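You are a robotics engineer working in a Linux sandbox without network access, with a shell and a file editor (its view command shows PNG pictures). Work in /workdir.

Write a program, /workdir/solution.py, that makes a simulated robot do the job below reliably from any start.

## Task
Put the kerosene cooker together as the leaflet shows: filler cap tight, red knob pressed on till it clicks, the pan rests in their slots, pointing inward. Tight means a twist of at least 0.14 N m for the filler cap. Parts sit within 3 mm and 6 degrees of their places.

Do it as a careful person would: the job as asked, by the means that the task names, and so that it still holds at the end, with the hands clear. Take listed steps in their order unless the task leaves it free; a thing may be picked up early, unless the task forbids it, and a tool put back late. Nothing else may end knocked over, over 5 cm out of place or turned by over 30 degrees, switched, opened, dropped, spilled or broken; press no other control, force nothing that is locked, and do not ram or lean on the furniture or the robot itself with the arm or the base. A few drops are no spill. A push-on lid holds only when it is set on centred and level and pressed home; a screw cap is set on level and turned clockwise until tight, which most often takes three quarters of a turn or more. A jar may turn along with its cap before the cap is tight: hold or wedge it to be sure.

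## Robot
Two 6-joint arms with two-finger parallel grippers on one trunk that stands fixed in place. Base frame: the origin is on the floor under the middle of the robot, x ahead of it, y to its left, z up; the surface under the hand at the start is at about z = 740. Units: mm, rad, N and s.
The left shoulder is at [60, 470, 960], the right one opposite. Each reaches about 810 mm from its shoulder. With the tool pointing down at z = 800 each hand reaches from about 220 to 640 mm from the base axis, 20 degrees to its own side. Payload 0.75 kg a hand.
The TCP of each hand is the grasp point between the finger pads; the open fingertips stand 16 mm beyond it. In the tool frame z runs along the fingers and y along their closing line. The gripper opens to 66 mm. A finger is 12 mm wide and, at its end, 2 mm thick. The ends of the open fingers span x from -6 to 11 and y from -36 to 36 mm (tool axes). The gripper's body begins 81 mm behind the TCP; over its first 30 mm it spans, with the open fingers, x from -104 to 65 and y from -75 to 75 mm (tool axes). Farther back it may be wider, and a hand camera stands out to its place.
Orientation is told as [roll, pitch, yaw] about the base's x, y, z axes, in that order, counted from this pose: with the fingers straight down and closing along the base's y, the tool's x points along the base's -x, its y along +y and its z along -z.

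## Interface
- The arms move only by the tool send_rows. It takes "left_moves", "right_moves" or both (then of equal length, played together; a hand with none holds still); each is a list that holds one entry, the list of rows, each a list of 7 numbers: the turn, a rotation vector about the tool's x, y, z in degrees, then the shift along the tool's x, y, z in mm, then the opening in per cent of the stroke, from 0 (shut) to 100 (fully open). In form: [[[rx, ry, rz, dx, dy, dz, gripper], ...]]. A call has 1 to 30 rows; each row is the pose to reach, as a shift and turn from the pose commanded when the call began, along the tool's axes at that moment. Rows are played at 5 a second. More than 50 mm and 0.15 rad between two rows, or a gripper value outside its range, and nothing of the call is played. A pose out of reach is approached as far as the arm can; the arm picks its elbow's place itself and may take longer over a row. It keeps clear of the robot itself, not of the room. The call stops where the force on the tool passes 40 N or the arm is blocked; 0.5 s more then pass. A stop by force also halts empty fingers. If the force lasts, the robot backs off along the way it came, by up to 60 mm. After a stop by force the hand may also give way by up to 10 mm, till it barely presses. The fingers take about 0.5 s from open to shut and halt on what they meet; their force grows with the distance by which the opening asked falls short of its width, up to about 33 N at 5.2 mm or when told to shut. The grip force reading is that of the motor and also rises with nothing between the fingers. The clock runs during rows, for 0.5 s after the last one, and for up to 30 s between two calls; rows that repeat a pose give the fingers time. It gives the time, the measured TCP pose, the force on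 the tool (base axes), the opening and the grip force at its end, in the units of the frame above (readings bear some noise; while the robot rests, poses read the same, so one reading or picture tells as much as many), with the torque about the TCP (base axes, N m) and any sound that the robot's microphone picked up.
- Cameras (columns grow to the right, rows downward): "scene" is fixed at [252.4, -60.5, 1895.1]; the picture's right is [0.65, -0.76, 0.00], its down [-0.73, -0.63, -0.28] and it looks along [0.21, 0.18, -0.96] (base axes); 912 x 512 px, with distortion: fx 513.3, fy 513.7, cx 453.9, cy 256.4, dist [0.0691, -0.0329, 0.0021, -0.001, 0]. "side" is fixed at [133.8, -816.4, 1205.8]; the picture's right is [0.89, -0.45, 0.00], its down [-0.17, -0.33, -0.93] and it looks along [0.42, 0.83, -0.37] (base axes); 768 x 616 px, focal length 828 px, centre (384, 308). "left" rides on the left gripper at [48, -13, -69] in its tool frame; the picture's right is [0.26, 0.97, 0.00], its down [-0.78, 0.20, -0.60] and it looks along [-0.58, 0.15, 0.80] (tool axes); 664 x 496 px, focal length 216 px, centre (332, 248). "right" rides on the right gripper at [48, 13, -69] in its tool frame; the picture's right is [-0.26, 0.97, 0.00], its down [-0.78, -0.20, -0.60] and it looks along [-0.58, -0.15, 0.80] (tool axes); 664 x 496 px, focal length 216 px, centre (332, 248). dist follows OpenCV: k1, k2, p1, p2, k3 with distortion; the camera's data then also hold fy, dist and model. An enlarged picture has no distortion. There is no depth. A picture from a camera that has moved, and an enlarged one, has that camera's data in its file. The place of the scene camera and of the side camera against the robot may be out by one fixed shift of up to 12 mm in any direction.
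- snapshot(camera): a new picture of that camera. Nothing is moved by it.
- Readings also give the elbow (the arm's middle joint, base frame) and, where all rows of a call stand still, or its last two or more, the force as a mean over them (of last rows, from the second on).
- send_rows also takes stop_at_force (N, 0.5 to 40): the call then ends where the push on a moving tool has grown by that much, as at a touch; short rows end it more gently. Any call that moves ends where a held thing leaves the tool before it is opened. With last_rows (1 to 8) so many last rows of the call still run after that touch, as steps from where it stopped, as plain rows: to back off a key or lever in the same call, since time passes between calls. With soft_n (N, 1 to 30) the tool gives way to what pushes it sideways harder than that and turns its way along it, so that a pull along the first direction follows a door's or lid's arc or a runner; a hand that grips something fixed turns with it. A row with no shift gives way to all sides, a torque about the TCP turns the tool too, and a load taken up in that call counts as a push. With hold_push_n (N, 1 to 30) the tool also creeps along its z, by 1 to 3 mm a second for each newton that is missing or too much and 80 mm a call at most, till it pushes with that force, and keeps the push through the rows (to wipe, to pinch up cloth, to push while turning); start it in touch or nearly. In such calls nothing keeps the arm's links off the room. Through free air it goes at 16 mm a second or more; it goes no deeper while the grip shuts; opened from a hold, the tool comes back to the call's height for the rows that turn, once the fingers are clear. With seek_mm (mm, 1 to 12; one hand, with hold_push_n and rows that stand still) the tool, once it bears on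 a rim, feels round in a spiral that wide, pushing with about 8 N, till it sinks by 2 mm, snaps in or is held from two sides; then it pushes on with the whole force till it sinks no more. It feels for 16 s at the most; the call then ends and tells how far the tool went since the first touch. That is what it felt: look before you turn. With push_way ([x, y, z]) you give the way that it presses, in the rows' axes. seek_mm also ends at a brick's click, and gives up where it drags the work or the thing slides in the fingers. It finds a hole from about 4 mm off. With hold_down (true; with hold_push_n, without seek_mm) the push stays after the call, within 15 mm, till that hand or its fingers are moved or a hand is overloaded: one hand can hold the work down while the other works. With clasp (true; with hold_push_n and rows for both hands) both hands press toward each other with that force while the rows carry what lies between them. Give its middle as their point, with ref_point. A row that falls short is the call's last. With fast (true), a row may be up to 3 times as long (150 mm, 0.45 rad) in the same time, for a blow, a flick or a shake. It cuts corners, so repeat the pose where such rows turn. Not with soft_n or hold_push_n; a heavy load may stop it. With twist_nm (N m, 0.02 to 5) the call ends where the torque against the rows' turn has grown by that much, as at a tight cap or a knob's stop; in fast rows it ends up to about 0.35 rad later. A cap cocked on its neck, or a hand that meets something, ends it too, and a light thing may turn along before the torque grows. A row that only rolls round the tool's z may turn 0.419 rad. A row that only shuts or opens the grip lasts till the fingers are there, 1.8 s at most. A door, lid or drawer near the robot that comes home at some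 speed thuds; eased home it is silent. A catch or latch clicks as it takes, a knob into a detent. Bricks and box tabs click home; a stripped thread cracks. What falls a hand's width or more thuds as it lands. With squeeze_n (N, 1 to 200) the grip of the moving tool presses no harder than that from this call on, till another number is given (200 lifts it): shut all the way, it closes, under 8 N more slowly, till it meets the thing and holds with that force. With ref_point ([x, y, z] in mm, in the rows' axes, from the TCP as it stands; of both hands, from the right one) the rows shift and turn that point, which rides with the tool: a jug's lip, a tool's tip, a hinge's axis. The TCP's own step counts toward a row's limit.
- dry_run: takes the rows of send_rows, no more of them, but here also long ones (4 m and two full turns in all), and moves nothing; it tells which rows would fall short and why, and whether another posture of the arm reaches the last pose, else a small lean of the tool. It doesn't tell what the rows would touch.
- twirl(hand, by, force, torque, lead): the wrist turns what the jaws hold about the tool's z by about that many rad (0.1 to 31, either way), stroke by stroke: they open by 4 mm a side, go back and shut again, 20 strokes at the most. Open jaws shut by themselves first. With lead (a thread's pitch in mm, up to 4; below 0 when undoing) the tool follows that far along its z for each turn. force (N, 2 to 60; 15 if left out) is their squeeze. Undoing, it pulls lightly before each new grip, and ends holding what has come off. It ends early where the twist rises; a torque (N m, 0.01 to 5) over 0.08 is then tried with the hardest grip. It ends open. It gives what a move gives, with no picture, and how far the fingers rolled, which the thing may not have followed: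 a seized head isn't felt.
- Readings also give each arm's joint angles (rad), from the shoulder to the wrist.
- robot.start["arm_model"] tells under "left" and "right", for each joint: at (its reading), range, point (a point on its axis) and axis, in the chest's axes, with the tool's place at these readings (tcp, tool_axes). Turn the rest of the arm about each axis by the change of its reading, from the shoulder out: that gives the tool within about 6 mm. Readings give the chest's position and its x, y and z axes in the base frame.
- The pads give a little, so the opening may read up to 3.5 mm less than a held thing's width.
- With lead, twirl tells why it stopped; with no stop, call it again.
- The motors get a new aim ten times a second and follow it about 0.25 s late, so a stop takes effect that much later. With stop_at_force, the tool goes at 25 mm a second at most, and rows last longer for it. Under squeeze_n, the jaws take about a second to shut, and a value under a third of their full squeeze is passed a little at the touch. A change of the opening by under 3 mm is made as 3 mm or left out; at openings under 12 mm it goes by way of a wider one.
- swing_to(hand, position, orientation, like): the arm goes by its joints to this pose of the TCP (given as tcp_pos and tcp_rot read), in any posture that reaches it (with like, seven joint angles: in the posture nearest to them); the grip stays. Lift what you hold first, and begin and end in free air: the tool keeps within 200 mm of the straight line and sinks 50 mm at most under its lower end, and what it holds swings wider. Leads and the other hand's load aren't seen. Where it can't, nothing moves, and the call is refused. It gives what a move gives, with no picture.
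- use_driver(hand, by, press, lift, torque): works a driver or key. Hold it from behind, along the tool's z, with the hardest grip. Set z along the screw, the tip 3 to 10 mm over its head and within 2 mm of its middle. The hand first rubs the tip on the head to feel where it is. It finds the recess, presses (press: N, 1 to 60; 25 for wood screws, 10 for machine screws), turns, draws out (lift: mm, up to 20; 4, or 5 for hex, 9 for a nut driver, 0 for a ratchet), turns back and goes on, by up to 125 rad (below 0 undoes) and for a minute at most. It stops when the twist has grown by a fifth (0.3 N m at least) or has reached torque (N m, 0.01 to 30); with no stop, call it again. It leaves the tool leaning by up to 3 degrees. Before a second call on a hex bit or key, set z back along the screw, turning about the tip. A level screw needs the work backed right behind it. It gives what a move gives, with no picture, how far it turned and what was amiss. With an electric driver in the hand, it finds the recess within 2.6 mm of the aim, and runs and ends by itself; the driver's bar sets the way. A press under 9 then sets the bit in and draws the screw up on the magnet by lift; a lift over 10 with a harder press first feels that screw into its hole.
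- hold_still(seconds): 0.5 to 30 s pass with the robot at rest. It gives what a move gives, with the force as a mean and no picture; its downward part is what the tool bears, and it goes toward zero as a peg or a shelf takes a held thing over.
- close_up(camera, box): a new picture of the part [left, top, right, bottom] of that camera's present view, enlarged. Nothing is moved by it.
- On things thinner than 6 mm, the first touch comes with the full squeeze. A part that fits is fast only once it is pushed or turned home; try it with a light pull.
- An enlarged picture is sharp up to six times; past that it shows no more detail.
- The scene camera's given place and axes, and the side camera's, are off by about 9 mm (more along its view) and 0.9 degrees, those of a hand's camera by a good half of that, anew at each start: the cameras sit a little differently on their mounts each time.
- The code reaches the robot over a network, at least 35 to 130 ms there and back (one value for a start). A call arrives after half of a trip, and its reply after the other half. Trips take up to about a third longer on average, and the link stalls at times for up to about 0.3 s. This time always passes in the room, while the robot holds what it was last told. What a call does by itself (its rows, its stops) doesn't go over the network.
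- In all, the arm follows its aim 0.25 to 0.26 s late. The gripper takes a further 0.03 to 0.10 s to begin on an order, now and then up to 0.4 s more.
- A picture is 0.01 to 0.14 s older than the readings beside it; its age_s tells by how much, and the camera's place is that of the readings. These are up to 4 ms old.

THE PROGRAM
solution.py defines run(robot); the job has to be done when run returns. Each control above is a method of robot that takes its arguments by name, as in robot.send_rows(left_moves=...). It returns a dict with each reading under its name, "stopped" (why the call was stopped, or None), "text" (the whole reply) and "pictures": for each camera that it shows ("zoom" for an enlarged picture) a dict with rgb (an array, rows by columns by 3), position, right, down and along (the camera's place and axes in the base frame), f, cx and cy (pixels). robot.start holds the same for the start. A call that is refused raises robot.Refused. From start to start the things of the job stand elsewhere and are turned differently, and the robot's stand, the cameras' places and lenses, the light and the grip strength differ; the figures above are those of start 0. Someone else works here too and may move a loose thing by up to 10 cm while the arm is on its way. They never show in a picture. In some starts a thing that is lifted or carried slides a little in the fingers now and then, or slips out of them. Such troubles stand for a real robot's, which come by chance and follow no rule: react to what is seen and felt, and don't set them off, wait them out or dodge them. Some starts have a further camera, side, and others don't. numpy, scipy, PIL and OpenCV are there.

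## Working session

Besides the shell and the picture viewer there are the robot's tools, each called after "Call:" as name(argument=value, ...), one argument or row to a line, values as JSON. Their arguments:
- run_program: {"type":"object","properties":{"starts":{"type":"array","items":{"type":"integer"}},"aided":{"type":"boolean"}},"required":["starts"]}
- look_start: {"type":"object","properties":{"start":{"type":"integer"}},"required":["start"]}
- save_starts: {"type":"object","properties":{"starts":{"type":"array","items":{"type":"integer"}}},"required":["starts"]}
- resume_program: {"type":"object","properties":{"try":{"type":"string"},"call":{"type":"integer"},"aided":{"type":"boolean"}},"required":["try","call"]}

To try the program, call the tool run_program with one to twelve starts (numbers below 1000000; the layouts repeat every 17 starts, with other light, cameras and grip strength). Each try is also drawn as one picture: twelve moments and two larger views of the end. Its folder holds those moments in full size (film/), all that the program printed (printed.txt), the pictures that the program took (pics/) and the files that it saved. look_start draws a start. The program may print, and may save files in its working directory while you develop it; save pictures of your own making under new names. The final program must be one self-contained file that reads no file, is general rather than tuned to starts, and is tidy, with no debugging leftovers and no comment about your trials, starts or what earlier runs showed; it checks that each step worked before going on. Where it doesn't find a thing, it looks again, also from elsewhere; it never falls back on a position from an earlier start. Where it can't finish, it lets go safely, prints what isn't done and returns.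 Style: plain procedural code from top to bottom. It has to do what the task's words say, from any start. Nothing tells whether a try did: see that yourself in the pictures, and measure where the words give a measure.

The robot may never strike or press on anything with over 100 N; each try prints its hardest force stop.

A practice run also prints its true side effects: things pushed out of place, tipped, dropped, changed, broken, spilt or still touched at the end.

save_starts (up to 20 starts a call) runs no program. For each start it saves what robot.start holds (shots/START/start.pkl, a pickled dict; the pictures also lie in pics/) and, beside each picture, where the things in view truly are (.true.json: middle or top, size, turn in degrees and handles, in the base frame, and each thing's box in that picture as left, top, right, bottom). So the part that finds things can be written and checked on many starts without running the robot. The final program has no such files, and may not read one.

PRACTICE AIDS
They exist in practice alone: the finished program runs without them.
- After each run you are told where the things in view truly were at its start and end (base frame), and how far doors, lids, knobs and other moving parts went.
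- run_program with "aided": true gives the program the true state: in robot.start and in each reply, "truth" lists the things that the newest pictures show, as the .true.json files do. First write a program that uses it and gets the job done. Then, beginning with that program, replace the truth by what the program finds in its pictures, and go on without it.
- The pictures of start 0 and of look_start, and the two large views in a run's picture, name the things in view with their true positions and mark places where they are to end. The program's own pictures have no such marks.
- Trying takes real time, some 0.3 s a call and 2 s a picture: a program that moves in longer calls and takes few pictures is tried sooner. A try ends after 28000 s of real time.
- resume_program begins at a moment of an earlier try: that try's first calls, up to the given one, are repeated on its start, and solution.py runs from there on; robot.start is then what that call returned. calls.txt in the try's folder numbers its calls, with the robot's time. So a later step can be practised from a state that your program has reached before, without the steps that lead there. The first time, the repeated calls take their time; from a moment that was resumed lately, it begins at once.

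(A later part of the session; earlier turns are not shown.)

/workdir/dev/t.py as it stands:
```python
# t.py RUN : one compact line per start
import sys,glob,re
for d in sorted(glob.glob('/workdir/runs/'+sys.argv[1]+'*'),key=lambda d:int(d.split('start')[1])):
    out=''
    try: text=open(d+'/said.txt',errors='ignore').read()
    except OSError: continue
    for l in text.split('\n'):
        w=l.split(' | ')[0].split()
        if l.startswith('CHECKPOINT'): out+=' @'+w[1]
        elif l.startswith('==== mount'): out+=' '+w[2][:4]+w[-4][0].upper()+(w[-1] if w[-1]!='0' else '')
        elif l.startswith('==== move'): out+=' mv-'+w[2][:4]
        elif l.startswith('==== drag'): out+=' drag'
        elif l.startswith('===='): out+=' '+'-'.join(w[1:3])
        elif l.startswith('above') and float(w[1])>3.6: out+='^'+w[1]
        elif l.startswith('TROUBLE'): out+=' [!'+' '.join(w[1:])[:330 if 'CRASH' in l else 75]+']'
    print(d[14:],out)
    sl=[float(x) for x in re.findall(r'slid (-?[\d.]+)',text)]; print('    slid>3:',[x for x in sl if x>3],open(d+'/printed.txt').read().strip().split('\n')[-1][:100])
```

```bash
cd /workdir && cat src/f_look.py src/g_plan.py
```

```text
# ---------------------------------------------------------------- looking with a hand camera

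PADS = (2.3, 0, 11)


def finger_bodies(arm):
    return [(FINGERS[side], arm["mount"] @ shift(0, side * arm["width"] / 2)) for side in (-1, 1)]


def held_bodies(arm):
    return [(SHAPES[arm["holds"]["kind"]], arm["mount"] @ arm["holds"]["grip"])] if arm["holds"] else []


def view_of(arm):
    return arm["mount"] @ inv(tool_pose(arm))


def find_fingers(job, arm, picture):
    """Learn from the empty fingers how the camera sits on the hand."""
    others = bodies_of(standing(job), view_of(arm))
    result = fit(picture, finger_bodies(arm), others, arm["mount"] @ shift(z=-70), arm["mount doubt"])
    say("fingers", result["share"], result["step"] * (57, 57, 57, 1, 1, 1))  # DEBUG
    if result["share"].min() > 0.6:
        arm["mount"] = result["change"] @ arm["mount"]
        arm["mount doubt"] = inv(inv(arm["mount doubt"]) + 0.2 * result["gained"]) + spread(0.03, 0.15)


def find_grip(job, arm, picture):
    """Learn how the part sits in the fingers."""
    others = finger_bodies(arm) + bodies_of(standing(job), view_of(arm))
    for prior in (spread((1.5, 3, 2), (1.5, 0.7, 1.5)), spread((4, 15, 6), (6, 1, 6))):
        result = fit(picture, held_bodies(arm), others, arm["mount"] @ shift(*PADS), prior)
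        say("grip %.2f" % result["score"], result["step"] * (57, 57, 57, 1, 1, 1))  # DEBUG
        if result["score"] > 0.3:
            arm["holds"]["grip"] = inv(arm["mount"]) @ result["change"] @ arm["mount"] @ arm["holds"]["grip"]
            return
    raise Trouble(f"the {arm['holds']['name']} is not seen in the fingers")


def locate(job, arm, picture, things, looseness):
    """Fit things to the picture, and share the mismatch between the arm's errors and the first thing's place."""
    basis, view = error_basis(arm, arm["joints"]), view_of(arm)
    carry = carry_of(inv(tool_pose(arm)) @ shift(*things[0]["pose"][:3, 3]))
    doubt = arm["doubt"] + np.diag(np.r_[0.0003 * FIXED_ERRORS ** 2, 0.3 * LOCAL_ERRORS ** 2])
    prior = basis @ doubt @ basis.T + carry @ looseness @ carry.T
    others = finger_bodies(arm) + held_bodies(arm) + bodies_of(standing(job, but=things), view)
    result = fit(picture, bodies_of(things, view), others, arm["mount"], prior)
    say(things[0]["name"], len(things), "%.2f %d" % (result["score"], result["length"].sum()), result["step"] * (57, 57, 57, 1, 1, 1))  # DEBUG
    if result["score"] < 0.3 or result["length"].sum() < 40:
        return False
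    pull, link = np.linalg.solve(prior, result["step"]), doubt @ basis.T
    arm["errors"] = arm["errors"] - link @ pull
    doubt = doubt - link @ np.linalg.solve(np.eye(6) + result["gained"] @ prior, result["gained"]) @ link.T
    arm["doubt"] = (doubt + doubt.T) / 2
    step, pose = looseness @ carry.T @ pull, things[0]["pose"]
    put(job, things[0], shift(*pose[:3, 3]) @ pose_of(step) @ frame(pose[:3, :3]))
    return True


def look(job, arm, target=None, doubtful=()):
    """Take a picture and learn from it where the hand is, how it holds its part and where the target stands."""
    picture = picture_of(job["robot"].snapshot(camera=arm["hand"])["pictures"][arm["hand"]])
    say("\nlook", job["robot"].n)  # DEBUG
    kept = kept_errors(arm, arm["joints"])
    arm["errors"], arm["looked from"] = arm["errors"] * kept, arm["joints"]
    arm["doubt"] = arm["doubt"] * np.outer(kept, kept) + np.diag((1 - kept ** 2) * np.r_[FIXED_ERRORS, LOCAL_ERRORS] ** 2)
    if arm["holds"]:
        find_grip(job, arm, picture)
    else:
        find_fingers(job, arm, picture)
    group = [thing for thing in with_mounted(job, target) if not among(thing, doubtful)] if target else []
    landmarks = standing(job, but=[*group, *doubtful])
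    if landmarks:
        locate(job, arm, picture, landmarks, spread(0, 0))
    remember(job, arm, picture)  # DEBUG
    if target:
        turn = 1.0 * (target["kind"] in NOT_ROUND)
        if not any(locate(job, arm, picture, group, spread((0, 0, turn * mm), (mm, mm, 0))) for mm in (2, 10)):
            raise Trouble(f"the {target['name']} is not where it was")
    remember(job, arm, picture)  # DEBUG
    return picture


def check_nose(job, arm, picture, rest):
    """Make sure which way a pan rest points, as from afar its two ends look alike."""
    view, poses = view_of(arm), (rest["pose"], rest["pose"] @ spin(np.pi))
    others = finger_bodies(arm) + bodies_of(standing(job, but=[rest]), view)
    scores = [fit(picture, [(SHAPES["rest"], view @ pose)], others, view @ pose, spread((0, 0, 3), (3, 2, 0)))["score"] for pose in poses]
    say("nose", np.round(scores, 2).tolist())  # DEBUG
    if scores[1] > scores[0] + 0.03:
        rest["pose"] = poses[1]
        raise Trouble(f"the {rest['name']} points the other way")


def measure(job, arm, picture, thing):
    """Where a part that stands on the tank truly is, or None if it is not seen there."""
    view = view_of(arm)
    body = view @ thing["pose"]
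    others = finger_bodies(arm) + held_bodies(arm) + bodies_of(standing(job, but=[thing]), view)
    result = fit(picture, [(SHAPES[thing["kind"]], body)], others, body, spread((2, 2, 3 * (thing["kind"] in NOT_ROUND)), (1.5, 1.5, 3)))
    say("measure %.2f" % result["score"], result["step"] * (57, 57, 57, 1, 1, 1))  # DEBUG
    return inv(view) @ result["change"] @ body if result["score"] > 0.3 else None


# ---------------------------------------------------------------- room to move

def box_points(outline, half_width, pitch=15):
    """Points on the faces of a prism, from its outline in the tool's x and z."""
    ring = np.vstack([np.linspace(a, b, int(norm(np.subtract(a, b)) / pitch) + 1, endpoint=False)
                      for a, b in zip(outline, outline[1:] + outline[:1])])
    return np.array([(x, y, z) for x, z in ring for y in np.linspace(-half_width, half_width, int(2 * half_width / pitch) + 2)])


HAND_POINTS = np.vstack([
    box_points(oblong(-22, 22, -100, -70), 76), box_points(oblong(22, 36, -101, -94), 60),
    box_points(oblong(-26, 24, -215, -100), 24, 20), box_points(oblong(43, 67, -94, -70), 25),
    box_points([(-104, -100), (-26, -112), (-26, -148), (-114, -126)], 31)])
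FINGER_POINTS = np.array([(x, y, z) for z, x0, x1, y1 in ((16, -2.4, 7.5, 1.7), (4, -6, 10, 6.6), (-10, -11, 13, 12.4),
                                                           (-25, -15, 16, 18.5), (-44, -23, 31, 28), (-60, -23, 30, 28))
                          for x in (x0, (x0 + x1) / 2, x1) for y in (y1 / 6, y1)])
COLUMNS = {kind: [(0, 0, FOOTPRINTS[kind], 2 * SHAPES[kind]["middle"][2])] for kind in SHAPES}
COLUMNS["rest"] = [(x, 0, 7, 35) for x in np.linspace(-26, 26, 6)]
COLUMNS["tank"] = [(0, 0, 117, 48), (0, 0, 52, 90), (*NECK, 13, 82), (*PIN, 4, 74), (*PIN, 14, 61), (118, 0, 10, 61)] + [
    (95 * np.cos(a), 95 * np.sin(a), 11, 177) for a in np.radians(POSTS)]


def columns_of(things):
    """Upright columns that cover the things: x, y, radius and the height of the top."""
    columns = [(*moved(thing["pose"], (x, y, 0))[:2], radius, thing["pose"][2, 3] + top)
               for thing in things for x, y, radius, top in COLUMNS[thing["kind"]]]
    return np.reshape(columns, (-1, 4))


def clearance(arm, tools, opening, columns, carried=np.zeros((0, 3))):
    """For a stack of tool poses, how far hand, forearm and carried points stay from columns, table, leaflet and stand."""
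    fingers = np.vstack([(FINGER_POINTS + (0, opening / 2, 0)) * (1, side, 1) for side in (-1, 1)])
    points = np.vstack([fingers, carried, HAND_POINTS]) @ tools[:, :3, :3].transpose(0, 2, 1) + tools[:, None, :3, 3]
    wrists = tools[:, :3, 3] - arm["links"][2] * tools[:, :3, 2]
    back = unit(arm["shoulder"] - wrists)
    forearm = [wrists + along * back + aside * np.cross(back, UP) - (0, 0, 35 - along / 8)
               for along in range(0, 280, 20) for aside in (-30, -10, 10, 30)]
    x, y, z = np.concatenate([points, np.stack(forearm, 1)], 1).T
    room = np.minimum(off_leaflet(x, y, z), np.maximum(x - 185, z - 845))
    room[len(fingers):] = np.minimum(room, z - TABLE)[len(fingers):]
    for middle_x, middle_y, radius, top in columns:
        room = np.minimum(room, np.maximum(np.hypot(x - middle_x, y - middle_y) - radius, z - top))
    return room.min(0)


def lifted(arm, pose, height):
    """The pose raised by so much, and leaning toward the shoulder or away from it as little as the joints ask."""
    axis, leans = unit(np.cross(pose[:3, 3] - arm["shoulder"], UP)), np.radians(np.arange(-60, 61, 2))
    poses = np.tile(shift(z=height) @ pose, (len(leans), 1, 1))
    poses[:, :3, :3] = rotation(np.outer(leans, axis)) @ pose[:3, :3]
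    joints = true_joints(arm, poses)
    return poses[np.argmin(abs(joints - np.clip(joints, LOWEST, HIGHEST))[:, 1:5].sum(1) + 0.05 * abs(leans))]


def slid_by(thing):
    """How far a held part has sunk in the fingers."""
    return moved(inv(thing["grip"]), PADS)[2] - HOLDS[thing["kind"]][0][2]


def travel(job, arm, goal, watchful=False):
    """Go up, across above everything, and down to the goal; if watchful, a part that has slid on the way up is not taken across."""
    start, columns = tool_pose(arm), columns_of(standing(job))
    carried = moved(arm["holds"]["grip"], SHAPES[arm["holds"]["kind"]]["corners"][::3]) if arm["holds"] else np.zeros((0, 3))
    for height in np.arange(max(start[2, 3], goal[2, 3]), 1200, 15):
        first, last = [true_joints(arm, lifted(arm, pose, height - pose[2, 3])) for pose in (start, goal)]
        count = int(abs((last - first) * (16, 12, 12, 8, 8, 8)).max()) + 2
        across = [shift(*arm["errors"][18:21]) @ chain(arm, joints)[6] for joints in np.linspace(first, last, count)]
        fine = np.array([pose for a, b in zip(across, across[1:]) for pose in [a] + between(a, b, 15)])
        if clearance(arm, fine, arm["opening"], columns, carried).min() > 28:
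            break
    up, down = [[lifted(arm, pose, rise) for rise in np.arange(height - pose[2, 3], 0, -25)[1:]] + [lifted(arm, pose, 0)]
                for pose in (start, goal)]
    course = up[::-1][1:] + across + down
    for leg in (course[:len(up) // 2], course[len(up) // 2:len(up)]) if watchful and len(up) > 1 else ():
        drive(job, arm, [reading_for(arm, pose) for pose in leg])
        look(job, arm)
        say("slid %.1f" % slid_by(arm["holds"]))  # DEBUG
        if slid_by(arm["holds"]) > 4:
            raise Trouble(f"the {arm['holds']['name']} slides in the fingers")
    drive(job, arm, [reading_for(arm, pose) for pose in course[len(up) * (watchful and len(up) > 1):]])


def park(job, arm):
    """Take the arm out of the other's way and out of the scene camera's view."""
    side = np.sign(arm["shoulder"][1])
    goal = shift(300, 660 * side, 1070) @ spin(0.67 * side) @ spin(np.pi, (0, 1, 0))
    if norm(tool_pose(arm)[:3, 3] - goal[:3, 3]) > 60:
        travel(job, arm, goal)


def survey(job):
    """Find anew every thing that is in no hand, with the scene camera."""
    for arm in job["arms"].values():
        park(job, arm)
    picture = enlarged_picture(job, "scene", job["scene"])
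    known = [(thing, thing["pose"]) for thing in standing(job) if thing["kind"] != "tank" and thing["seat"] is None]
    for thing in job["things"].values():
        thing["pose"] = None
    find_top(job, picture)
    find_tank(job, picture)
    for thing, pose in known:
        if judge(job, picture, model_of(job, thing), pose, spread((0, 0, 1), (2, 2, 0)))[0] > 0.25:
            thing["pose"] = pose
    find_missing(job, picture)
    job["scene"] = picture["view"]


def search_from_above(job):
    """Sweep the table with the hand cameras till every thing is found."""
    for arm in job["arms"].values():
        side = np.sign(arm["shoulder"][1])
        for x, y, yaw in ((260, 100, 0.6), (290, 330, 0.3), (460, 400, 0.2), (450, 170, 0.5)):
            if missing_parts(job) or job["things"]["tank"]["pose"] is None:
                travel(job, arm, shift(x, side * y, 1000) @ spin(-side * yaw) @ spin(np.pi, (0, 1, 0)))
                look(job, arm)
                find_missing(job, dict(enlarged_picture(job, arm["hand"], view_of(arm)), fingers=finger_bodies(arm)))
        park(job, arm)


# ---------------------------------------------------------------- choosing grips and routes
# For each kind: the point between the pads in the part's frame, the width there, and the opening to come and go with.

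HOLDS = {"cap": ((0, 0, 11), 34, 50), "knob": ((0, 0, 14), 22, 38), "narrow sleeve": ((0, 0, 62), 40, 58),
         "spreader": ((0, 0, 18.5), 13, 32), "wide sleeve": ((0, 0, 58), 58, 66), "drum": ((0, 46.6, 68), 3, 17),
         "ring": ((0, 70, 7.5), 48, 64), "rest": ((6, 0, 26), 10, 40), "tank": ((95, 0, 135), 17.6, 40)}

# For each kind: its seat on what bears it, and the heights above that seat at which it meets something on its way in.
SEATS = {"cap": shift(*NECK, 72), "knob": shift(*PIN, 62), "narrow sleeve": shift(z=79), "spreader": shift(z=68),
         "wide sleeve": shift(z=79), "drum": shift(z=79), "ring": shift(z=165), "rest": shift(59, 0, 4)}
ENTRIES = {"cap": (10,), "knob": (12,), "narrow sleeve": (11,), "spreader": (7,), "wide sleeve": (92, 7), "drum": (92, 7),
           "ring": (12,), "rest": (14,)}
MARGINS = np.array([0.1, 0.05, 0.05, 0.1, 0.1, 0.15])


def grips_for(kind):
    """Poses of the tool in the part's frame: turned either way round, and tilted about the closing line."""
    limit = {"ring": 30, "tank": 40}.get(kind, 48)
    tilts = np.radians([tilt for tilt in range(-48, 49, 8) if abs(tilt) <= limit])
    places = np.radians({"ring": range(0, 120, 10), "tank": POSTS}.get(kind, [0]))
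    flips = (0, np.pi) if kind in NOT_ROUND + ("drum",) else (0,)
    pads = (1.2, 0, 11) if kind == "cap" else PADS
    return np.array([spin(place) @ shift(*HOLDS[kind][0]) @ spin(flip) @ spin(np.pi + tilt, (0, 1, 0)) @ inv(shift(*pads))
                     for place in places for flip in flips for tilt in tilts])


def same_poses(kind, pose):
    """The poses at which the part looks as it does at this one."""
    return np.array([pose @ spin(np.radians(angle)) for angle in range(0, 360, {"ring": 120, "rest": 360}.get(kind, 15))])


def starts_for(thing):
    """The poses in which a part may be taken, with their costs; a rest turns between the fingers when they close on it askew."""
    if thing["kind"] != "rest" or thing["seat"] is not None:
        return same_poses(thing["kind"], thing["pose"]), 0.0
    middle, skews = shift(*HOLDS["rest"][0]), np.radians([0, -15, 15, -30, 30, -42, 42])
    return np.array([thing["pose"] @ middle @ spin(skew) @ inv(middle) for skew in skews]), 4 * abs(skews)[:, None]


def seats_for(job, thing):
    """The poses at which the part may be put on."""
    things, kind, base = job["things"], thing["kind"], bearer_of(job, thing)["pose"]
    if kind == "cap":
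        return base @ np.array([SEATS[kind], SEATS[kind] @ spin(np.pi)])
    if kind == "rest":
        slots = [base @ spin(angle) @ SEATS[kind] for angle in np.radians(SLOTS)]
        taken = [other["pose"] for other in things.values() if other["kind"] == kind and other["done"]]
        return np.array([slot for slot in slots if all(norm(slot - pose) > 30 for pose in taken)])
    return same_poses(kind, (things["narrow sleeve"]["pose"] if kind == "spreader" else base) @ SEATS[kind])


def rise_of(kind):
    """How far the hand has to rise from its grip till the fingertips are above the part."""
    return 2 * SHAPES[kind]["middle"][2] - HOLDS[kind][0][2] + 7


def grip_costs(job, arm, thing, poses, grips, entry=0):
    """For each pose of a part and each grip, how awkward it is to work there; infinite where it cannot be done."""
    kind, tools = thing["kind"], (poses[:, None] @ grips).reshape(-1, 4, 4)
    joints = np.stack([true_joints(arm, shift(z=height) @ tools) for height in (0, max(rise_of(kind), entry) + 12)])
    spare = np.minimum(joints - LOWEST, HIGHEST - joints).min(0)
    tilt = np.arccos(np.clip(-tools[:, 2, 2], -1, 1))
    costs = 2 * tilt + 0.1 * abs(joints[0, :, 5]) + 4 * np.maximum(0.4 - spare[:, 2], 0)
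    margin = 1.0 if thing["grip"] is None else -0.3
    costs[(spare < margin * MARGINS).any(1) | (tilt > (0.1 if entry and kind == "cap" else 1))] = np.inf
    fine, columns = np.flatnonzero(np.isfinite(costs)), columns_of(standing(job, but=with_mounted(job, thing)))
    for some in np.array_split(fine, len(fine) // 200 + 1) if len(fine) else ():
        room = clearance(arm, tools[some], HOLDS[kind][2], columns)
        costs[some] += np.where(room > 2 * margin, 10 / (abs(room) + 2), np.inf)
    return costs.reshape(len(poses), len(grips))


def plan_move(job, thing, goals, entry=0, extra=0.0):
    """The cheapest way to take a part to one of the goals, which may have extra costs."""
    plans = []
    for arm in job["arms"].values():
        if thing["grip"] is None:
            grips, (starts, skewed) = grips_for(thing["kind"]), starts_for(thing)
            taking = grip_costs(job, arm, thing, starts, grips) + skewed
        else:
            grips, starts = inv(thing["grip"])[None], [None]
            taking = np.array([[0 if arm["holds"] is thing else np.inf]])
        usable = np.flatnonzero(np.isfinite(taking.min(0)))
        if len(usable) and len(goals):
            costs = taking.min(0)[usable] + grip_costs(job, arm, thing, goals, grips[usable], entry) + np.reshape(extra, (-1, 1))
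            goal, grip = np.unravel_index(costs.argmin(), costs.shape)
            plans.append({"cost": costs.min(), "arm": arm, "start": starts[taking[:, usable[grip]].argmin()],
                          "grip": grips[usable[grip]], "goal": goals[goal]})
    return min(plans, key=lambda plan: plan["cost"], default={"cost": np.inf})


def free_spots(job, thing, avoid=()):
    """Poses on the table, twelve at each place, where the part is clear of all things and of the columns to avoid."""
    grid = table_grid()[32:-32:12, ::10].reshape(-1, 3)
    room = np.minimum(inside_top(job, grid), off_leaflet(*grid.T))
    for x, y, radius, _ in [*columns_of(standing(job, but=[thing])), *avoid]:
        room = np.minimum(room, norm(grid[:, :2] - (x, y), axis=1) - radius)
    near = np.min([norm(grid[:, :2] - arm["shoulder"][:2], axis=1) for arm in job["arms"].values()], 0) < 620
    places = grid[near & (room > FOOTPRINTS[thing["kind"]] + 28), :2]
    return np.reshape([on_table(*place, yaw) for place in places for yaw in np.radians(range(0, 360, 30))], (-1, 4, 4))


def plan_hand_over(job, thing, goals):
    """The cheapest way to set a part down where one of the hands can take it anew for the goals."""
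    kind, spots = thing["kind"], free_spots(job, thing)
    grips, onward = grips_for(kind), np.full(len(spots), np.inf)
    for arm in job["arms"].values():
        leaving = grip_costs(job, arm, thing, goals, grips, ENTRIES[kind][0]).min(0)
        usable = np.isfinite(leaving)
        if usable.any() and len(spots):
            onward = np.minimum(onward, (grip_costs(job, arm, thing, spots, grips[usable]) + leaving[usable]).min(1))
    if kind not in NOT_ROUND:
        onward = np.repeat(onward.reshape(-1, 12).min(1), 12)
    return plan_move(job, thing, spots[np.isfinite(onward)], extra=onward[np.isfinite(onward)])


def plan_aside(job, thing, place, distance, avoid=()):
    """The cheapest way to set a part down on a free spot at about this distance from a place."""
    spots = free_spots(job, thing, avoid)
    extra = abs(norm(spots[:, :2, 3] - place[:2], axis=1) - distance) / 80
    near = extra < extra.min(initial=9) + 3
    return plan_move(job, thing, spots[near], extra=extra[near])


# ---------------------------------------------------------------- choosing where the tank is to stand
# Here places and directions on the table are complex numbers.

TRAIL = 190.0
EASY_REACH = {"cap": 520, "knob": 560, "ring": 530, "rest": 505}


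def flat(point):
    return point[0] + 1j * point[1]


def stance_of(pose):
    return flat(pose[:, 3]), flat(pose[:, 0])


def towed(middle, facing, post, way):
    """Where the tank ends when the post at this angle is drawn along a straight way; it trails behind like a cart."""
    out = facing * np.exp(1j * post)
    off = np.angle(out * np.conj(way))
    turn = np.exp(1j * (2 * np.arctan(np.tan(off / 2) * np.exp(-abs(way) / TRAIL)) - off))
    return middle + way + HOLDS["tank"][0][0] * out * (1 - turn), facing * turn


def towed_pose(pose, post, way):
    middle, facing = towed(*stance_of(pose), post, way)
    return on_table(middle.real, middle.imag, np.angle(facing))


def strain(job, parts, middle, facing, caution):
    """How hard it is to put these parts on a tank that stands so; a drag counts about 1."""
    total = 0
    for thing in parts:
        kind, costs = thing["kind"], []
        seat = middle + facing * {"cap": flat(NECK), "knob": flat(PIN)}.get(kind, 0)
        for arm in job["arms"].values():
            shoulder = flat(arm["shoulder"])
            away = thing["pose"] is not None and abs(flat(thing["pose"][:, 3]) - shoulder) > (570 if kind == "cap" else 660)
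            beyond = np.maximum(abs(seat - shoulder) - EASY_REACH.get(kind, 560) + 25 * caution, 0)
            handing = (20 if kind == "ring" else 2.5) * (1 + 2 * caution)
            costs.append((beyond / 35) ** 3 * (1 if kind in ("cap", "knob") else 0.4) + away * handing)
        total = total + np.min(costs, 0)
    return total


def drags_from(job, middle, facing, loose):
    """All drags from this stance: post, way, stance reached, cost, and which of the loose things are in the way."""
    post, off, length = [grid.ravel() for grid in np.meshgrid(np.radians(POSTS), np.radians(range(-120, 121, 20)), range(40, 290, 30))]
    way = length * facing * np.exp(1j * (post + off))
    middles, facings = towed(middle, facing, post, way * np.linspace(0, 1, 7)[:, None])
    wrists = middles[::3] + facings[::3] * np.exp(1j * post) * np.reshape((95, 140, 185), (3, 1, 1))
    spans = np.array([abs(wrists - flat(arm["shoulder"])) for arm in job["arms"].values()])
    places = np.stack([middles[-1].real, middles[-1].imag], -1)
    fine = ((spans > 270) & (spans < 550)).all(2).any((0, 1)) & (inside_top(job, places) > 122) & (places[:, 0] < 590)
    middles, facings, length = middles[:, fine, None], facings[:, fine, None], length[fine]
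    spots, sizes = np.array([flat(thing["pose"][:, 3]) for thing in loose]), [FOOTPRINTS[thing["kind"]] for thing in loose]
    gaps = np.minimum(abs(middles - spots) - 117, abs(middles + facings * PIN[0] - spots) - 12) - sizes
    in_way = gaps[1:].min(0) < np.minimum(14 + length[:, None] / 15, gaps[0] - 1)
    return post[fine], way[fine], middles[-1, :, 0], facings[-1, :, 0], 0.7 + length / 300 + (off[fine] / 2) ** 2, in_way


def grip_for_drag(job, post, way):
    """The arm and the grip on this post that serve best all along the way, and the poses that the tank passes."""
    tank = job["things"]["tank"]
    passed = np.array([towed_pose(tank["pose"], post, way * part) for part in np.linspace(0, 1, 9)])
    grips = np.split(grips_for("tank"), 3)[np.argmin(abs(np.radians(POSTS) - post))]
    costs = np.array([grip_costs(job, arm, tank, passed[::4], grips).sum(0) for arm in job["arms"].values()])
    hand, grip = np.unravel_index(costs.argmin(), costs.shape)
    return {"cost": costs.min(), "arm": job["arms"][HANDS[hand]], "grip": grips[grip], "post": post, "way": way, "passed": passed}


def plan_drag(job, parts, caution):
    """The first of the drags that bring the tank within reach for these parts at the least cost; None where it is best left."""
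    tank = job["things"]["tank"]
    loose = standing(job, but=with_mounted(job, tank))
    tolls = np.array([3.0 if thing["kind"] == "ring" else 1.2 for thing in loose])
    queue, cheapest = [(0, 0, *stance_of(tank["pose"]), np.zeros(len(loose), bool), None)], {}
    best, best_drag, count = strain(job, parts, *stance_of(tank["pose"]), caution) - 0.6, None, 0
    while queue and queue[0][0] < best:
        cost, _, middle, facing, cleared, first = heappop(queue)
        total = cost + strain(job, parts, middle, facing, caution)
        if first and total < best and np.isfinite(grip_for_drag(job, *first[:2])["cost"]):
            best, best_drag = total, first
        posts, ways, middles, facings, costs, in_way = drags_from(job, middle, facing, loose)
        costs = cost + costs + (in_way & ~cleared) @ tolls
        for i in np.flatnonzero(costs < best):
            cell = (middles[i].real // 30, middles[i].imag // 30, np.angle(facings[i]) // 0.3)
            if costs[i] < cheapest.get(cell, np.inf) - 0.1:
                cheapest[cell], count = costs[i], count + 1
                heappush(queue, (costs[i], count, middles[i], facings[i], cleared | in_way[i], first or (posts[i], ways[i], in_way[i])))
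    say("\ndrag total %.1f" % best, count)  # DEBUG
    if best_drag is None:
        return None
    return dict(grip_for_drag(job, *best_drag[:2]), blockers=[thing for thing, hit in zip(loose, best_drag[2]) if hit])
```

```bash
cd /workdir && cat src/h_work.py src/i_mount.py dev/logger.py
```

```text
# ---------------------------------------------------------------- taking and setting down

def goal_of(arm, target, offset, height):
    """The tool's pose at which it, or the part that it holds, is at an offset from the target, and raised by the height."""
    pose = shift(z=height) @ (target["pose"] @ offset if target else offset)
    return pose @ inv(arm["holds"]["grip"]) if arm["holds"] else pose


def working_point(arm):
    return arm["holds"]["grip"][:3, 3] if arm["holds"] else PADS


def align(job, arm, target, offset, height, mm):
    """Move, look and correct till the hand is that near to its goal."""
    for attempt in range(6):
        settle(job, arm, goal_of(arm, target, offset, height), 0.8 * mm, working_point(arm))
        look(job, arm, target)
        miss, angle = miss_of(arm, goal_of(arm, target, offset, height), working_point(arm))
        say("miss", miss, "%.1f" % np.degrees(angle))  # DEBUG
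        if norm(miss * (1, 1, 0.5)) < mm * (1 + attempt / 4) and angle < 0.015 * (1 + mm):
            return
    raise Trouble(f"the {arm['hand']} hand does not come to its place")


def take(job, arm, thing, grip):
    """Close the fingers on a thing, with the tool at this pose in the thing's frame."""
    _, width, opening = HOLDS[thing["kind"]]
    rise = rise_of(thing["kind"])
    for other in job["arms"].values():
        if other is not arm:
            park(job, other)
    arm["opening"] = opening
    travel(job, arm, goal_of(arm, thing, grip, rise + 40))
    picture = look(job, arm, thing)
    if thing["kind"] == "rest":
        check_nose(job, arm, picture, thing)
    align(job, arm, thing, grip, rise + 10, min((opening - width) / 4, 3))
    align(job, arm, thing, grip, 0, 1.6)
    set_opening(job, arm, 0)
    say("width", arm["width"])  # DEBUG
    if not holds_firmly(arm, thing):
        raise Trouble(f"the fingers missed the {thing['name']}")


def holds_firmly(arm, thing):
    width = HOLDS[thing["kind"]][1]
    return max(width - 5, 0.3) < arm["width"] < width + 4


def pick_up(job, thing, plan):
    arm, turn = plan["arm"], inv(thing["pose"]) @ plan["start"]
    take(job, arm, thing, turn @ plan["grip"])
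    off = step_of(inv(tool_pose(arm)) @ thing["pose"] @ turn @ plan["grip"])
    thing["grip"], thing["seat"], arm["holds"] = pose_of(off * (0, 1, 0, 1, 0, 1)) @ inv(plan["grip"]), None, thing
    glide(job, arm, shift(z=rise_of(thing["kind"]) + 10) @ tool_pose(arm), 8)
    look(job, arm)


def release(job, arm, kind):
    """Open the fingers where they are, and rise above what they held."""
    drive(job, arm, [arm["joints"]])
    set_opening(job, arm, HOLDS[kind][2])
    glide(job, arm, lifted(arm, tool_pose(arm), rise_of(kind) + 12), 8)


def let_go(job, arm):
    thing = arm["holds"]
    thing["pose"], thing["grip"], arm["holds"] = tool_pose(arm) @ thing["grip"], None, None
    release(job, arm, thing["kind"])


def set_down(job, arm, spot):
    """Stand the held part on the table."""
    thing = arm["holds"]
    travel(job, arm, goal_of(arm, None, spot, 40))
    look(job, arm)
    align(job, arm, None, spot, 12, 4)
    creep(job, arm, goal_of(arm, None, spot, -2), working_point(arm), 4)
    let_go(job, arm)
    thing["pose"] = on_table(*thing["pose"][:2, 3], heading(thing["pose"]))
    look(job, arm, thing)


def move_part(job, thing, plan):
    """Take a part to another spot on the table."""
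    if not np.isfinite(plan["cost"]):
        raise Trouble(f"there is no way to move the {thing['name']}")
    say("\n==== move", thing["name"], plan["arm"]["hand"], plan["goal"][:2, 3])  # DEBUG
    if thing["grip"] is None:
        pick_up(job, thing, plan)
    set_down(job, plan["arm"], plan["goal"])


def nearest_shoulder(job, place):
    return min((arm["shoulder"] for arm in job["arms"].values()), key=lambda shoulder: norm(shoulder - place))


def drag_tank(job, drag):
    """Clear the way, then draw the tank along by a post, turning the hand as the tank turns."""
    tank, arm, grip = job["things"]["tank"], drag["arm"], drag["grip"]
    way = np.vstack([columns_of([dict(tank, pose=pose)]) for pose in drag["passed"]])
    for thing in drag["blockers"]:
        move_part(job, thing, plan_aside(job, thing, nearest_shoulder(job, thing["pose"][:3, 3]), 430, way))
    say("\n==== drag", arm["hand"], np.round(drag["way"]), drag["passed"][-1][:2, 3])  # DEBUG
    take(job, arm, tank, grip)
    goal, sag = flat(moved(drag["passed"][-1] @ grip, PADS)), arm["sag"]
    for _ in range(int(abs(drag["way"]) / 12) + 5):
        pads = flat(moved(tool_pose(arm), PADS))
        if abs(goal - pads) < 8 or abs(pads - flat(moved(tank["pose"] @ grip, PADS))) > 7:
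            break
        step = (goal - pads) * min(20 / abs(goal - pads), 1)
        glide(job, arm, towed_pose(tank["pose"], drag["post"], step) @ grip, 8)
        put(job, tank, towed_pose(tank["pose"], drag["post"], flat(moved(tool_pose(arm), PADS)) - pads))
        look(job, arm, tank)
        say("at", tank["pose"][:2, 3], "%.0f" % np.degrees(heading(tank["pose"])), step_of(inv(tank["pose"] @ grip) @ tool_pose(arm)) * (57, 57, 57, 1, 1, 1), arm["width"], arm["reply"][arm["hand"] + "_wrist_force"])  # DEBUG
    arm["sag"] = sag
    release(job, arm, "tank")
    look(job, arm, tank)


# ---------------------------------------------------------------- mounting
# For some kinds: the height above the seat to which the hand takes the part, and how much higher it may be let go.

LAST_WAY = {"cap": (4.5, 3.6), "knob": (3, 3.6), "ring": (0, 7), "rest": (0, 3.6)}


def insert(job, arm, bearer, seat):
    """Carry the held part to its seat and let it down; where it is held up on a rim, try again a little aside."""
    thing = arm["holds"]
    entries, (stop, drop) = ENTRIES[thing["kind"]], LAST_WAY.get(thing["kind"], (-1, 3.6))
    travel(job, arm, goal_of(arm, bearer, seat, entries[0] + 40), watchful=True)
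    look(job, arm, bearer)
    for height in entries[:-1]:
        align(job, arm, bearer, seat, height + 10, 2)
    for attempt in range(5):
        aim = shift(*min(attempt, 1.5) * np.array([np.cos(2.2 * attempt), np.sin(2.2 * attempt)])) @ seat
        align(job, arm, bearer, aim, entries[-1] + 9, 1.6)
        creep(job, arm, goal_of(arm, bearer, aim, stop), working_point(arm), 1.2)
        look(job, arm, bearer)
        above = -miss_of(arm, goal_of(arm, bearer, aim, stop), working_point(arm))[0][2]
        say("\nabove %.1f" % above, tr(job["robot"], thing["kind"].split()[0]) * int(above > 3.6))  # DEBUG
        if above < drop:
            return
    raise Trouble(f"the {thing['name']} does not go down")


def screw_down(job, arm):
    """Turn the cap clockwise, in strokes that keep the hand clear of the posts, till the twist rises twice running."""
    middle, stops = arm["aim"], 0
    for stroke in range(24):
        middle = middle @ shift(z=0.4 * (stroke < 15))
        stopped = send(job, arm, between(arm["aim"], middle @ spin(0.6), 5), twist_nm=0.2)
        stops = stops + 1 if stopped else 0
        say("stroke", stroke, stops, arm["width"], arm["reply"][arm["hand"] + "_wrist_torque"][2])  # DEBUG
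        if stops == 2:
            return True
        set_opening(job, arm, 46)
        send(job, arm, between(arm["aim"], middle @ spin(-0.6), 5, 0.14))
        set_opening(job, arm, 0)
    return False


def press_home(job, arm, knob):
    """Press on the knob with the shut fingertips, harder and harder, till it clicks."""
    tip, sag = (2.5, 0, 16), arm["sag"]
    pose = shift(*moved(knob["pose"], (0, 0, 22))) @ frame(tool_pose(arm)[:3, :3]) @ inv(shift(*tip))
    set_opening(job, arm, 0)
    settle(job, arm, shift(z=12) @ pose, 1.5, tip)
    creep(job, arm, shift(z=3) @ pose, tip, 1.5)
    for force in range(8, 31, 2):
        if "snap" not in job["heard"]:
            press(job, arm, tip, force)
            say("press", arm["reply"][arm["hand"] + "_wrist_force"], miss_of(arm, pose, tip)[0])  # DEBUG
    arm["sag"] = sag
    glide(job, arm, lifted(arm, tool_pose(arm), 20), 8)
    set_opening(job, arm, 66)
    return "snap" in job["heard"]


def sits_right(job, arm, thing, seat):
    """Look at a part that was put on, and note how it truly sits; tells whether that is as it should."""
    bearer = bearer_of(job, thing)
    picture = look(job, arm, bearer, doubtful=with_mounted(job, thing))
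    put(job, thing, bearer["pose"] @ seat)
    pose = measure(job, arm, picture, thing)
    if pose is None:
        thing["seat"] = thing["pose"] = None
        raise Trouble(f"the {thing['name']} is not seen on its seat")
    off = step_of(inv(thing["pose"]) @ pose)
    say("\nSEATED", thing["name"], off * (57, 57, 57, 1, 1, 1))  # DEBUG
    right = norm(off[:2]) < min(2.3 / FOOTPRINTS[thing["kind"]], 0.08) and abs(off[2]) < 0.09 and norm(off[3:5]) < 3 and off[5] < 2.5
    put(job, thing, thing["pose"] @ pose_of(off * ((0, 0, 1, 1, 1, 0) if right else 1)))
    return right


def mount(job, thing, plan):
    """Pick a part up, put it on, make it fast and check it."""
    bearer, arm, kind = bearer_of(job, thing), plan["arm"], thing["kind"]
    say("\n==== mount", thing["name"], arm["hand"], "%.1f" % plan["cost"], "tilt %.0f" % np.degrees(np.arccos(min(1, -plan["grip"][2, 2]))))  # DEBUG
    pick_up(job, thing, plan)
    plan = plan_move(job, thing, seats_for(job, thing), ENTRIES[kind][0])
    if not np.isfinite(plan["cost"]):
        raise Trouble(f"the {thing['name']} sits awry in the fingers")
    seat, job["heard"] = inv(bearer["pose"]) @ plan["goal"], ""
    insert(job, arm, bearer, seat)
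    fast = kind != "cap" or screw_down(job, arm)
    let_go(job, arm)
    thing["pose"] = bearer["pose"] @ seat
    thing["seat"] = inv(job["things"]["tank"]["pose"]) @ thing["pose"]
    if kind == "knob":
        fast = press_home(job, arm, thing)
    thing["done"] = sits_right(job, arm, thing, seat) and fast


# ---------------------------------------------------------------- the job

def advance(job, thing):
    """Do the next thing that this part needs: bring the tank within reach, hand the part over, or mount it."""
    things = job["things"]
    stage = PARTS[:6] if thing["name"] in PARTS[:6] else PARTS[6:]
    if things["ring"]["seat"] is None:
        drag = plan_drag(job, [things[name] for name in stage if not things[name]["done"]], job["caution"])
        if drag:
            return drag_tank(job, drag)
    goals = seats_for(job, thing)
    plan = plan_move(job, thing, goals, ENTRIES[thing["kind"]][0])
    if np.isfinite(plan["cost"]):
        job["caution"] = 0
        return mount(job, thing, plan)
    plan = plan_hand_over(job, thing, goals)
    if not np.isfinite(plan["cost"]):
        job["caution"] += 1
        plan = plan_aside(job, thing, nearest_shoulder(job, goals[0, :3, 3]), 430)
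    return move_part(job, thing, plan)


def free_hands(job):
    """Stand on the table what the hands still hold, and open them."""
    for arm in job["arms"].values():
        thing, arm["sag"] = arm["holds"], np.zeros(6)
        if thing and holds_firmly(arm, thing):
            move_part(job, thing, plan_aside(job, thing, (tool_pose(arm) @ thing["grip"])[:3, 3], 0))
        elif thing:
            thing["pose"] = thing["grip"] = arm["holds"] = None
        if arm["opening"] == 0:
            set_opening(job, arm, arm["width"] + 16)


def take_stock(job, thing):
    """Free the hands and find everything anew, from above too if something is hidden."""
    free_hands(job)
    survey(job)
    search_from_above(job)
    for needed in (job["things"]["tank"], thing):
        if needed["pose"] is None:
            raise Trouble(f"the {needed['name']} is not to be found")


def run(robot):
    robot = Logged(robot)  # DEBUG
    job = {"robot": robot, "scene": None, "heard": "", "caution": 0, "arms": {hand: new_arm(robot.start, hand) for hand in HANDS},
           "things": {name: new_thing(name) for name in ("tank",) + PARTS}}
    unsure = True
    if RESUME: job = resumed(robot, *RESUME)  # DEBUG
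    for _ in range(60):
        thing = next((job["things"][name] for name in PARTS if not job["things"][name]["done"]), None)
        if thing is None:
            break
        try:
            if unsure or thing["pose"] is None:
                take_stock(job, thing)
            checkpoint(job); robot.save()  # DEBUG
            unsure = False
            advance(job, thing)
        except (Trouble, robot.Refused) as trouble:
            print(f"{thing['name']}: {trouble}")
            say("\nTROUBLE", robot.n, trouble)  # DEBUG
            unsure = True
            if debug_stop(job): return  # DEBUG
    for arm in job["arms"].values():
        park(job, arm)
    robot.save()  # DEBUG
    print("not done:", [name for name in PARTS if not job["things"][name]["done"]])
import pickle, time
np.set_printoptions(suppress=True,precision=1,linewidth=250)
SAID=open('said.txt','w'); LOOKS={}
def say(*a): print(*a,end=' | ',file=SAID,flush=True)
def remember(job,arm,picture):
    v=view_of(arm); LOOKS[job['robot'].n]=dict(hand=arm['hand'],view=v,mount=arm['mount'],width=arm['width'],tool=tool_pose(arm),read=arm['read'],held=(arm['holds']['kind'],arm['holds']['grip']) if arm['holds'] else None,things=[(t['kind'],t['pose']) for t in standing(job)])
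class Logged:
    def __init__(s,robot): s.robot=robot; s.start=robot.start if 'left' in robot.start['pictures'] and 'right' in robot.start['pictures'] else pickle.load(open('/workdir/shots/15/start.pkl','rb')); s.Refused=robot.Refused; s.log=[]; s.r=robot.start; s.truth=robot.start.get('truth'); s.tag=None; s.n=0; ROBOT.append(s)
    def __getattr__(s,name):
        def call(**k):
            r=getattr(s.robot,name)(**k); s.n+=1
            if 't' in r: s.r=r
            if r.get('truth'): s.truth=r['truth']
            for key in r:
                if 'sound' in key or 'heard' in key or 'micro' in key: say('SOUND',s.n,key,r[key])
            if r.get('stopped'): say('STOP',s.n,r['stopped'])
            s.log.append(dict(n=s.n,name=name,tag=s.tag,args=k,reply={a:b for a,b in r.items() if a!='pictures'},pics={c:{a:b for a,b in p.items() if a!='rgb'} for c,p in r['pictures'].items()}))
            return r
        return call
    def save(s): pickle.dump(s.log,open('log.pkl','wb')); pickle.dump(LOOKS,open('looks.pkl','wb'))
def new_job(robot):
    return {'robot':robot,'scene':None,'heard':'','arms':{h:new_arm(robot.start,h) for h in HANDS},'things':{n:new_thing(n) for n in ('tank',)+PARTS}}
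import copy,traceback
STATES={}
def checkpoint(job):
    STATES[job['robot'].n+job.get('base',0)]=copy.deepcopy({k:(v if k!='arms' else {h:dict(a,reply=None) for h,a in v.items()}) for k,v in job.items() if k!='robot'}); pickle.dump(STATES,open('states.pkl','wb')); say('\nCHECKPOINT',job['robot'].n+job.get('base',0))
def resumed(robot,run,n):
    import glob
    job=pickle.load(open(glob.glob('/workdir/runs/'+run+'*/states.pkl')[0],'rb'))[n]; job['robot']=robot; job['base']=n; job.setdefault('heard',''); [take_reading(a,robot.robot.start) for a in job['arms'].values() if a['hand']+'_tcp_pos' in robot.robot.start]; return job
def tr(robot,word): return [(t['centre'],t['yaw'],t['tilt'],t['foot_top_z']) for t in robot.truth or [] if word in t['name']]
def rep(r): say({k:v for k,v in r.items() if k not in('pictures','text','truth') and not k.startswith(('left','chest')) and 'joint' not in k and 'elbow' not in k})

TROUBLES=[0]
def debug_stop(job):
    TROUBLES[0]+=1; job['robot'].save(); return TROUBLES[0]>=MAXTROUBLES
VERB=False
_run=run
def run(robot):
    try: _run(robot)
    except Exception:
        say('\nTROUBLE CRASH',traceback.format_exc()[-300:].replace('\n',' ')); print(traceback.format_exc()); ROBOT[0].save()
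ROBOT=[]
```

```bash
cd /workdir && python3 dev/t.py 029; cat dev/v.sh; grep -n "stroke" runs/029_start6/said.txt | cut -c1-1800
```

```text
029_start1  @11 drag @36 mv-knob drag @90 capR @206 knobR @267 narrR @311 spreR @347 wideR32 @397 drumR24 @447 drag @482 drag @514 ringL @565 restL @612 restL32 @651 restL24
    slid>3: [] not done: []
029_start2  @13 drag @40 capR @141 knobR16 @204 knobR @255 narrR16 [!266 the narrow sleeve slides in the fingers] mv-narr @298 narrR16 @338 spreR16 @370 wideR16 @416 drumR16 @465 drag @488 drag @516 drag @538 drag [!561 the tank is not where it was] @573 drag [!CRASH lution.py", line 395, in search swarm = RANDOM.multivariate_normal(np.zeros(6), 1.5 * prior, int(np.clip(120 * doubt, 200, 4000)), method="eigh") ~~~^^^^^^^^^^^^^^^^^^^^^^^^^^^^^^^^^ ValueError: cannot convert float NaN to integer]
    slid>3: [14.1, 3.5] ValueError: cannot convert float NaN to integer
029_start3  @9 drag @30 mv-cap @67 capR @173 knobR32 @232 narrR8 @270 spreR8 @303 wideR16 @356 drumR [!378 the drum is not seen in the fingers] mv-drum @416 drumR [!435 the drum is not seen in the fingers] mv-drum @464 drumR [!480 the drum is not seen in the fingers] mv-drum [!482 the drum is not seen in the fingers]
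    slid>3: [] drum: the drum is not seen in the fingers
029_start4  @13 mv-wide drag @83 capR @187 knobR @236 narrR8 @282 spreR8 @328 wideR16 @373 drumR^6.7 @450 drag @484 ringL @528 restL @569 restL @618 restL24
    slid>3: [] not done: []
029_start5  @11 drag @43 capR @142 knobR @202 narrR24^14.1^8.0^9.6 [!319 the right hand does not come to its place] mv-narr @351 narrR24 [!CRASH lution.py", line 395, in search swarm = RANDOM.multivariate_normal(np.zeros(6), 1.5 * prior, int(np.clip(120 * doubt, 200, 4000)), method="eigh") ~~~^^^^^^^^^^^^^^^^^^^^^^^^^^^^^^^^^ ValueError: cannot convert float NaN to integer]
    slid>3: [] ValueError: cannot convert float NaN to integer
029_start6  @12 drag @30 capR @156 capR [!172 the tank is not where it was] mv-cap [!173 the right arm stopped: stopped in row 5 (right hand): the held thing le] [!272 the cap is not to be found] [!370 the cap is not to be found]
    slid>3: [] cap: the cap is not to be found
029_start7  @11 drag @32 capR @140 knobR @195 narrR48 @243 spreR16 [!245 the spreader is not where it was] @254 spreR32 @300 wideR16 @345 drumR^8.4^9.2 @446 drag @476 mv-rest mv-rest [!517 the left arm stopped: stopped in row 24 (left hand): the held thing lef] @527 drag @559 ringL @606 restL @643 restL @687 restL16
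    slid>3: [] not done: []
029_start8  @12 drag @47 capR @154 knobR @211 narrR @249 spreR @292 wideR32 @342 drumR @409 mv-rest drag @474 drag @513 ringL [!531 the left arm stopped: stopped in row 4 (left hand): the held thing left] @542 ringL @593 restL8^9.4^10.1^23.4^9.8^21.0 [!718 the rest 1 does not go down] mv-rest @748 restL^10.5^10.8^11.4^21.0 @894 restL @940 restL24^8.5^21.7^8.4
    slid>3: [] not done: []
#!/bin/bash
# v.sh RUNDIR FROM_LOOK TO_LOOK [width]: said.txt lines between these call numbers, without creep steps
awk -v a=$2 -v b=$3 '/^look /{n=$2+0} n>=a&&n<=b' /workdir/runs/$1/said.txt | sed -E -e 's/fingers \[[^|]*\| //; s/(c \[[^]]*\] [-0-9.]* \| )+(c \[[^]]*\] [-0-9.]* \| )/..\2/g; s/ +/ /g; s/\[ /[/g; s/-?0\. /0 /g;s/-?0\.\]/0]/g' | cut -c1-${4:-300}
25:above 0.6 [] | stroke 0 0 32.9 0.06 | stroke 1 0 33.0 0.11 | stroke 2 0 32.9 0.08 | stroke 3 0 32.5 0.11 | stroke 4 0 32.5 0.09 | stroke 5 0 32.9 0.1 | stroke 6 0 32.2 0.15 | stroke 7 0 32.2 0.11 | stroke 8 0 32.9 0.08 | stroke 9 0 32.7 0.11 | stroke 10 0 31.9 0.1 | stroke 11 0 32.2 0.18 | stroke 12 0 32.9 0.12 | stroke 13 0 32.5 0.12 | stroke 14 0 31.9 0.13 | stroke 15 0 31.9 0.14 | STOP 121 stopped in row 8 (right hand): the held thing left the tool; the commanded pose is now the measured one | stroke 16 1 0.0 -0.09 | stroke 17 0 0.0 0.07 | stroke 18 0 0.0 0.05 | stroke 19 0 0.0 0.08 | stroke 20 0 0.0 0.06 | stroke 21 0 0.0 0.04 | stroke 22 0 0.0 0.14 | stroke 23 0 0.0 0.09 | 
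```

```bash
cd /workdir && for s in 1 2 3 4 5 7 8; do echo "-- $s"; grep -o "stroke | [0-9]* | [0-9] | [0-9.]* | [-0-9.]*\|stroke [0-9]* [0-9] [0-9.]* [-0-9.]*" runs/029_start$s/said.txt | awk '{printf "%s/%s/%s ", $3,$4,$5}'; echo; grep "SEATED cap" runs/029_start$s/said.txt | cut -c1-100;  grep -i "cap" runs/029_start$s/printed.txt | head -3; done; ls runs/029_start1
```

```text
-- 1
0/33.0/0.26 0/32.2/0.2 0/32.2/0.14 0/32.8/0.2 0/32.8/0.18 0/31.9/0.21 0/32.2/0.2 0/32.8/0.16 0/32.8/0.22 0/31.9/0.19 0/32.3/0.18 0/32.8/0.19 0/32.5/0.16 0/31.9/0.18 0/32.6/0.12 0/32.8/0.2 1/32.5/-0.32 2/32.8/-0.41 
SEATED cap [-0.2  0.7 -0.  -0.7  0.4 -1.1] | 
-- 2
0/32.9/0.15 0/32.9/0.16 0/32.5/0.16 0/33.2/0.13 0/33.2/0.13 0/32.5/0.12 0/32.9/0.16 0/33.2/0.1 0/32.9/0.11 0/32.5/0.13 0/32.9/0.13 0/33.2/0.11 0/32.9/0.13 0/32.9/0.11 0/33.2/0.11 0/32.9/0.16 1/32.9/-0.26 2/32.2/-0.22 
SEATED cap [ 0.7 -0.5 -0.  -0.   0.6 -0.8] | 
-- 3
0/32.0/0.04 0/32.0/0.15 0/32.8/0.11 0/33.1/0.11 0/32.4/0.13 0/32.0/0.12 0/32.8/0.12 0/32.8/0.11 0/32.0/0.16 0/32.0/0.15 0/32.8/0.14 0/32.8/0.13 0/32.0/0.14 0/32.0/0.14 0/32.8/0.14 0/32.8/0.15 1/32.4/-0.07 2/32.0/-0.16 
SEATED cap [ 0.4  0.4  0.   0.6  0.6 -0.1] | 
-- 4
0/33.0/0.15 0/32.8/0.15 0/32.6/0.13 0/33.0/0.11 0/33.0/0.14 0/32.8/0.15 0/32.8/0.19 0/33.0/0.13 0/33.0/0.11 0/32.8/0.17 0/32.8/0.15 0/33.0/0.19 0/32.9/0.13 0/32.6/0.18 0/33.0/0.11 0/33.0/0.11 1/33.0/-0.35 2/33.5/-0.33 
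SEATED cap [-0.8  0.4 -0.   0.6  1.  -1.2] | 
-- 5
0/32.4/0.12 0/32.4/0.16 0/32.8/0.11 0/32.8/0.19 0/32.4/0.12 0/32.8/0.15 0/33.1/0.16 0/32.4/0.16 0/32.4/0.17 0/32.8/0.14 0/33.1/0.17 0/32.4/0.18 0/32.4/0.11 0/32.8/0.18 0/32.8/0.17 0/32.4/0.14 1/32.4/-0.39 2/32.8/-0.31 
SEATED cap [-1.   1.   0.   0.3  0.7 -0.7] | 
-- 7
0/32.6/0.14 0/32.9/0.15 0/32.9/0.11 0/32.9/0.17 0/32.6/0.18 0/32.9/0.14 0/33.3/0.15 0/32.9/0.13 0/32.9/0.11 0/32.9/0.14 0/32.9/0.09 0/32.6/0.13 0/32.9/0.08 0/32.9/0.15 0/32.9/0.12 0/32.6/0.18 1/32.6/-0.37 2/32.9/-0.27 
SEATED cap [-0.8  0.5 -0.   0.3  0.9 -1.9] | 
-- 8
0/32.8/0.14 0/32.8/0.11 0/32.8/0.15 0/32.8/0.2 0/32.8/0.2 0/32.8/0.22 0/32.0/0.18 0/32.8/0.15 0/32.4/0.16 0/32.0/0.18 0/32.0/0.23 0/32.8/0.2 0/32.4/0.19 0/32.0/0.15 0/32.0/0.15 0/32.8/0.19 1/32.4/-0.31 2/32.4/-0.3 
SEATED cap [ 0.2  1.4  0.   1.5  0.3 -0.9] | 
calls.txt
film
film.png
log.pkl
looks.pkl
pics
printed.txt
said.txt
solution.py
states.pkl
```

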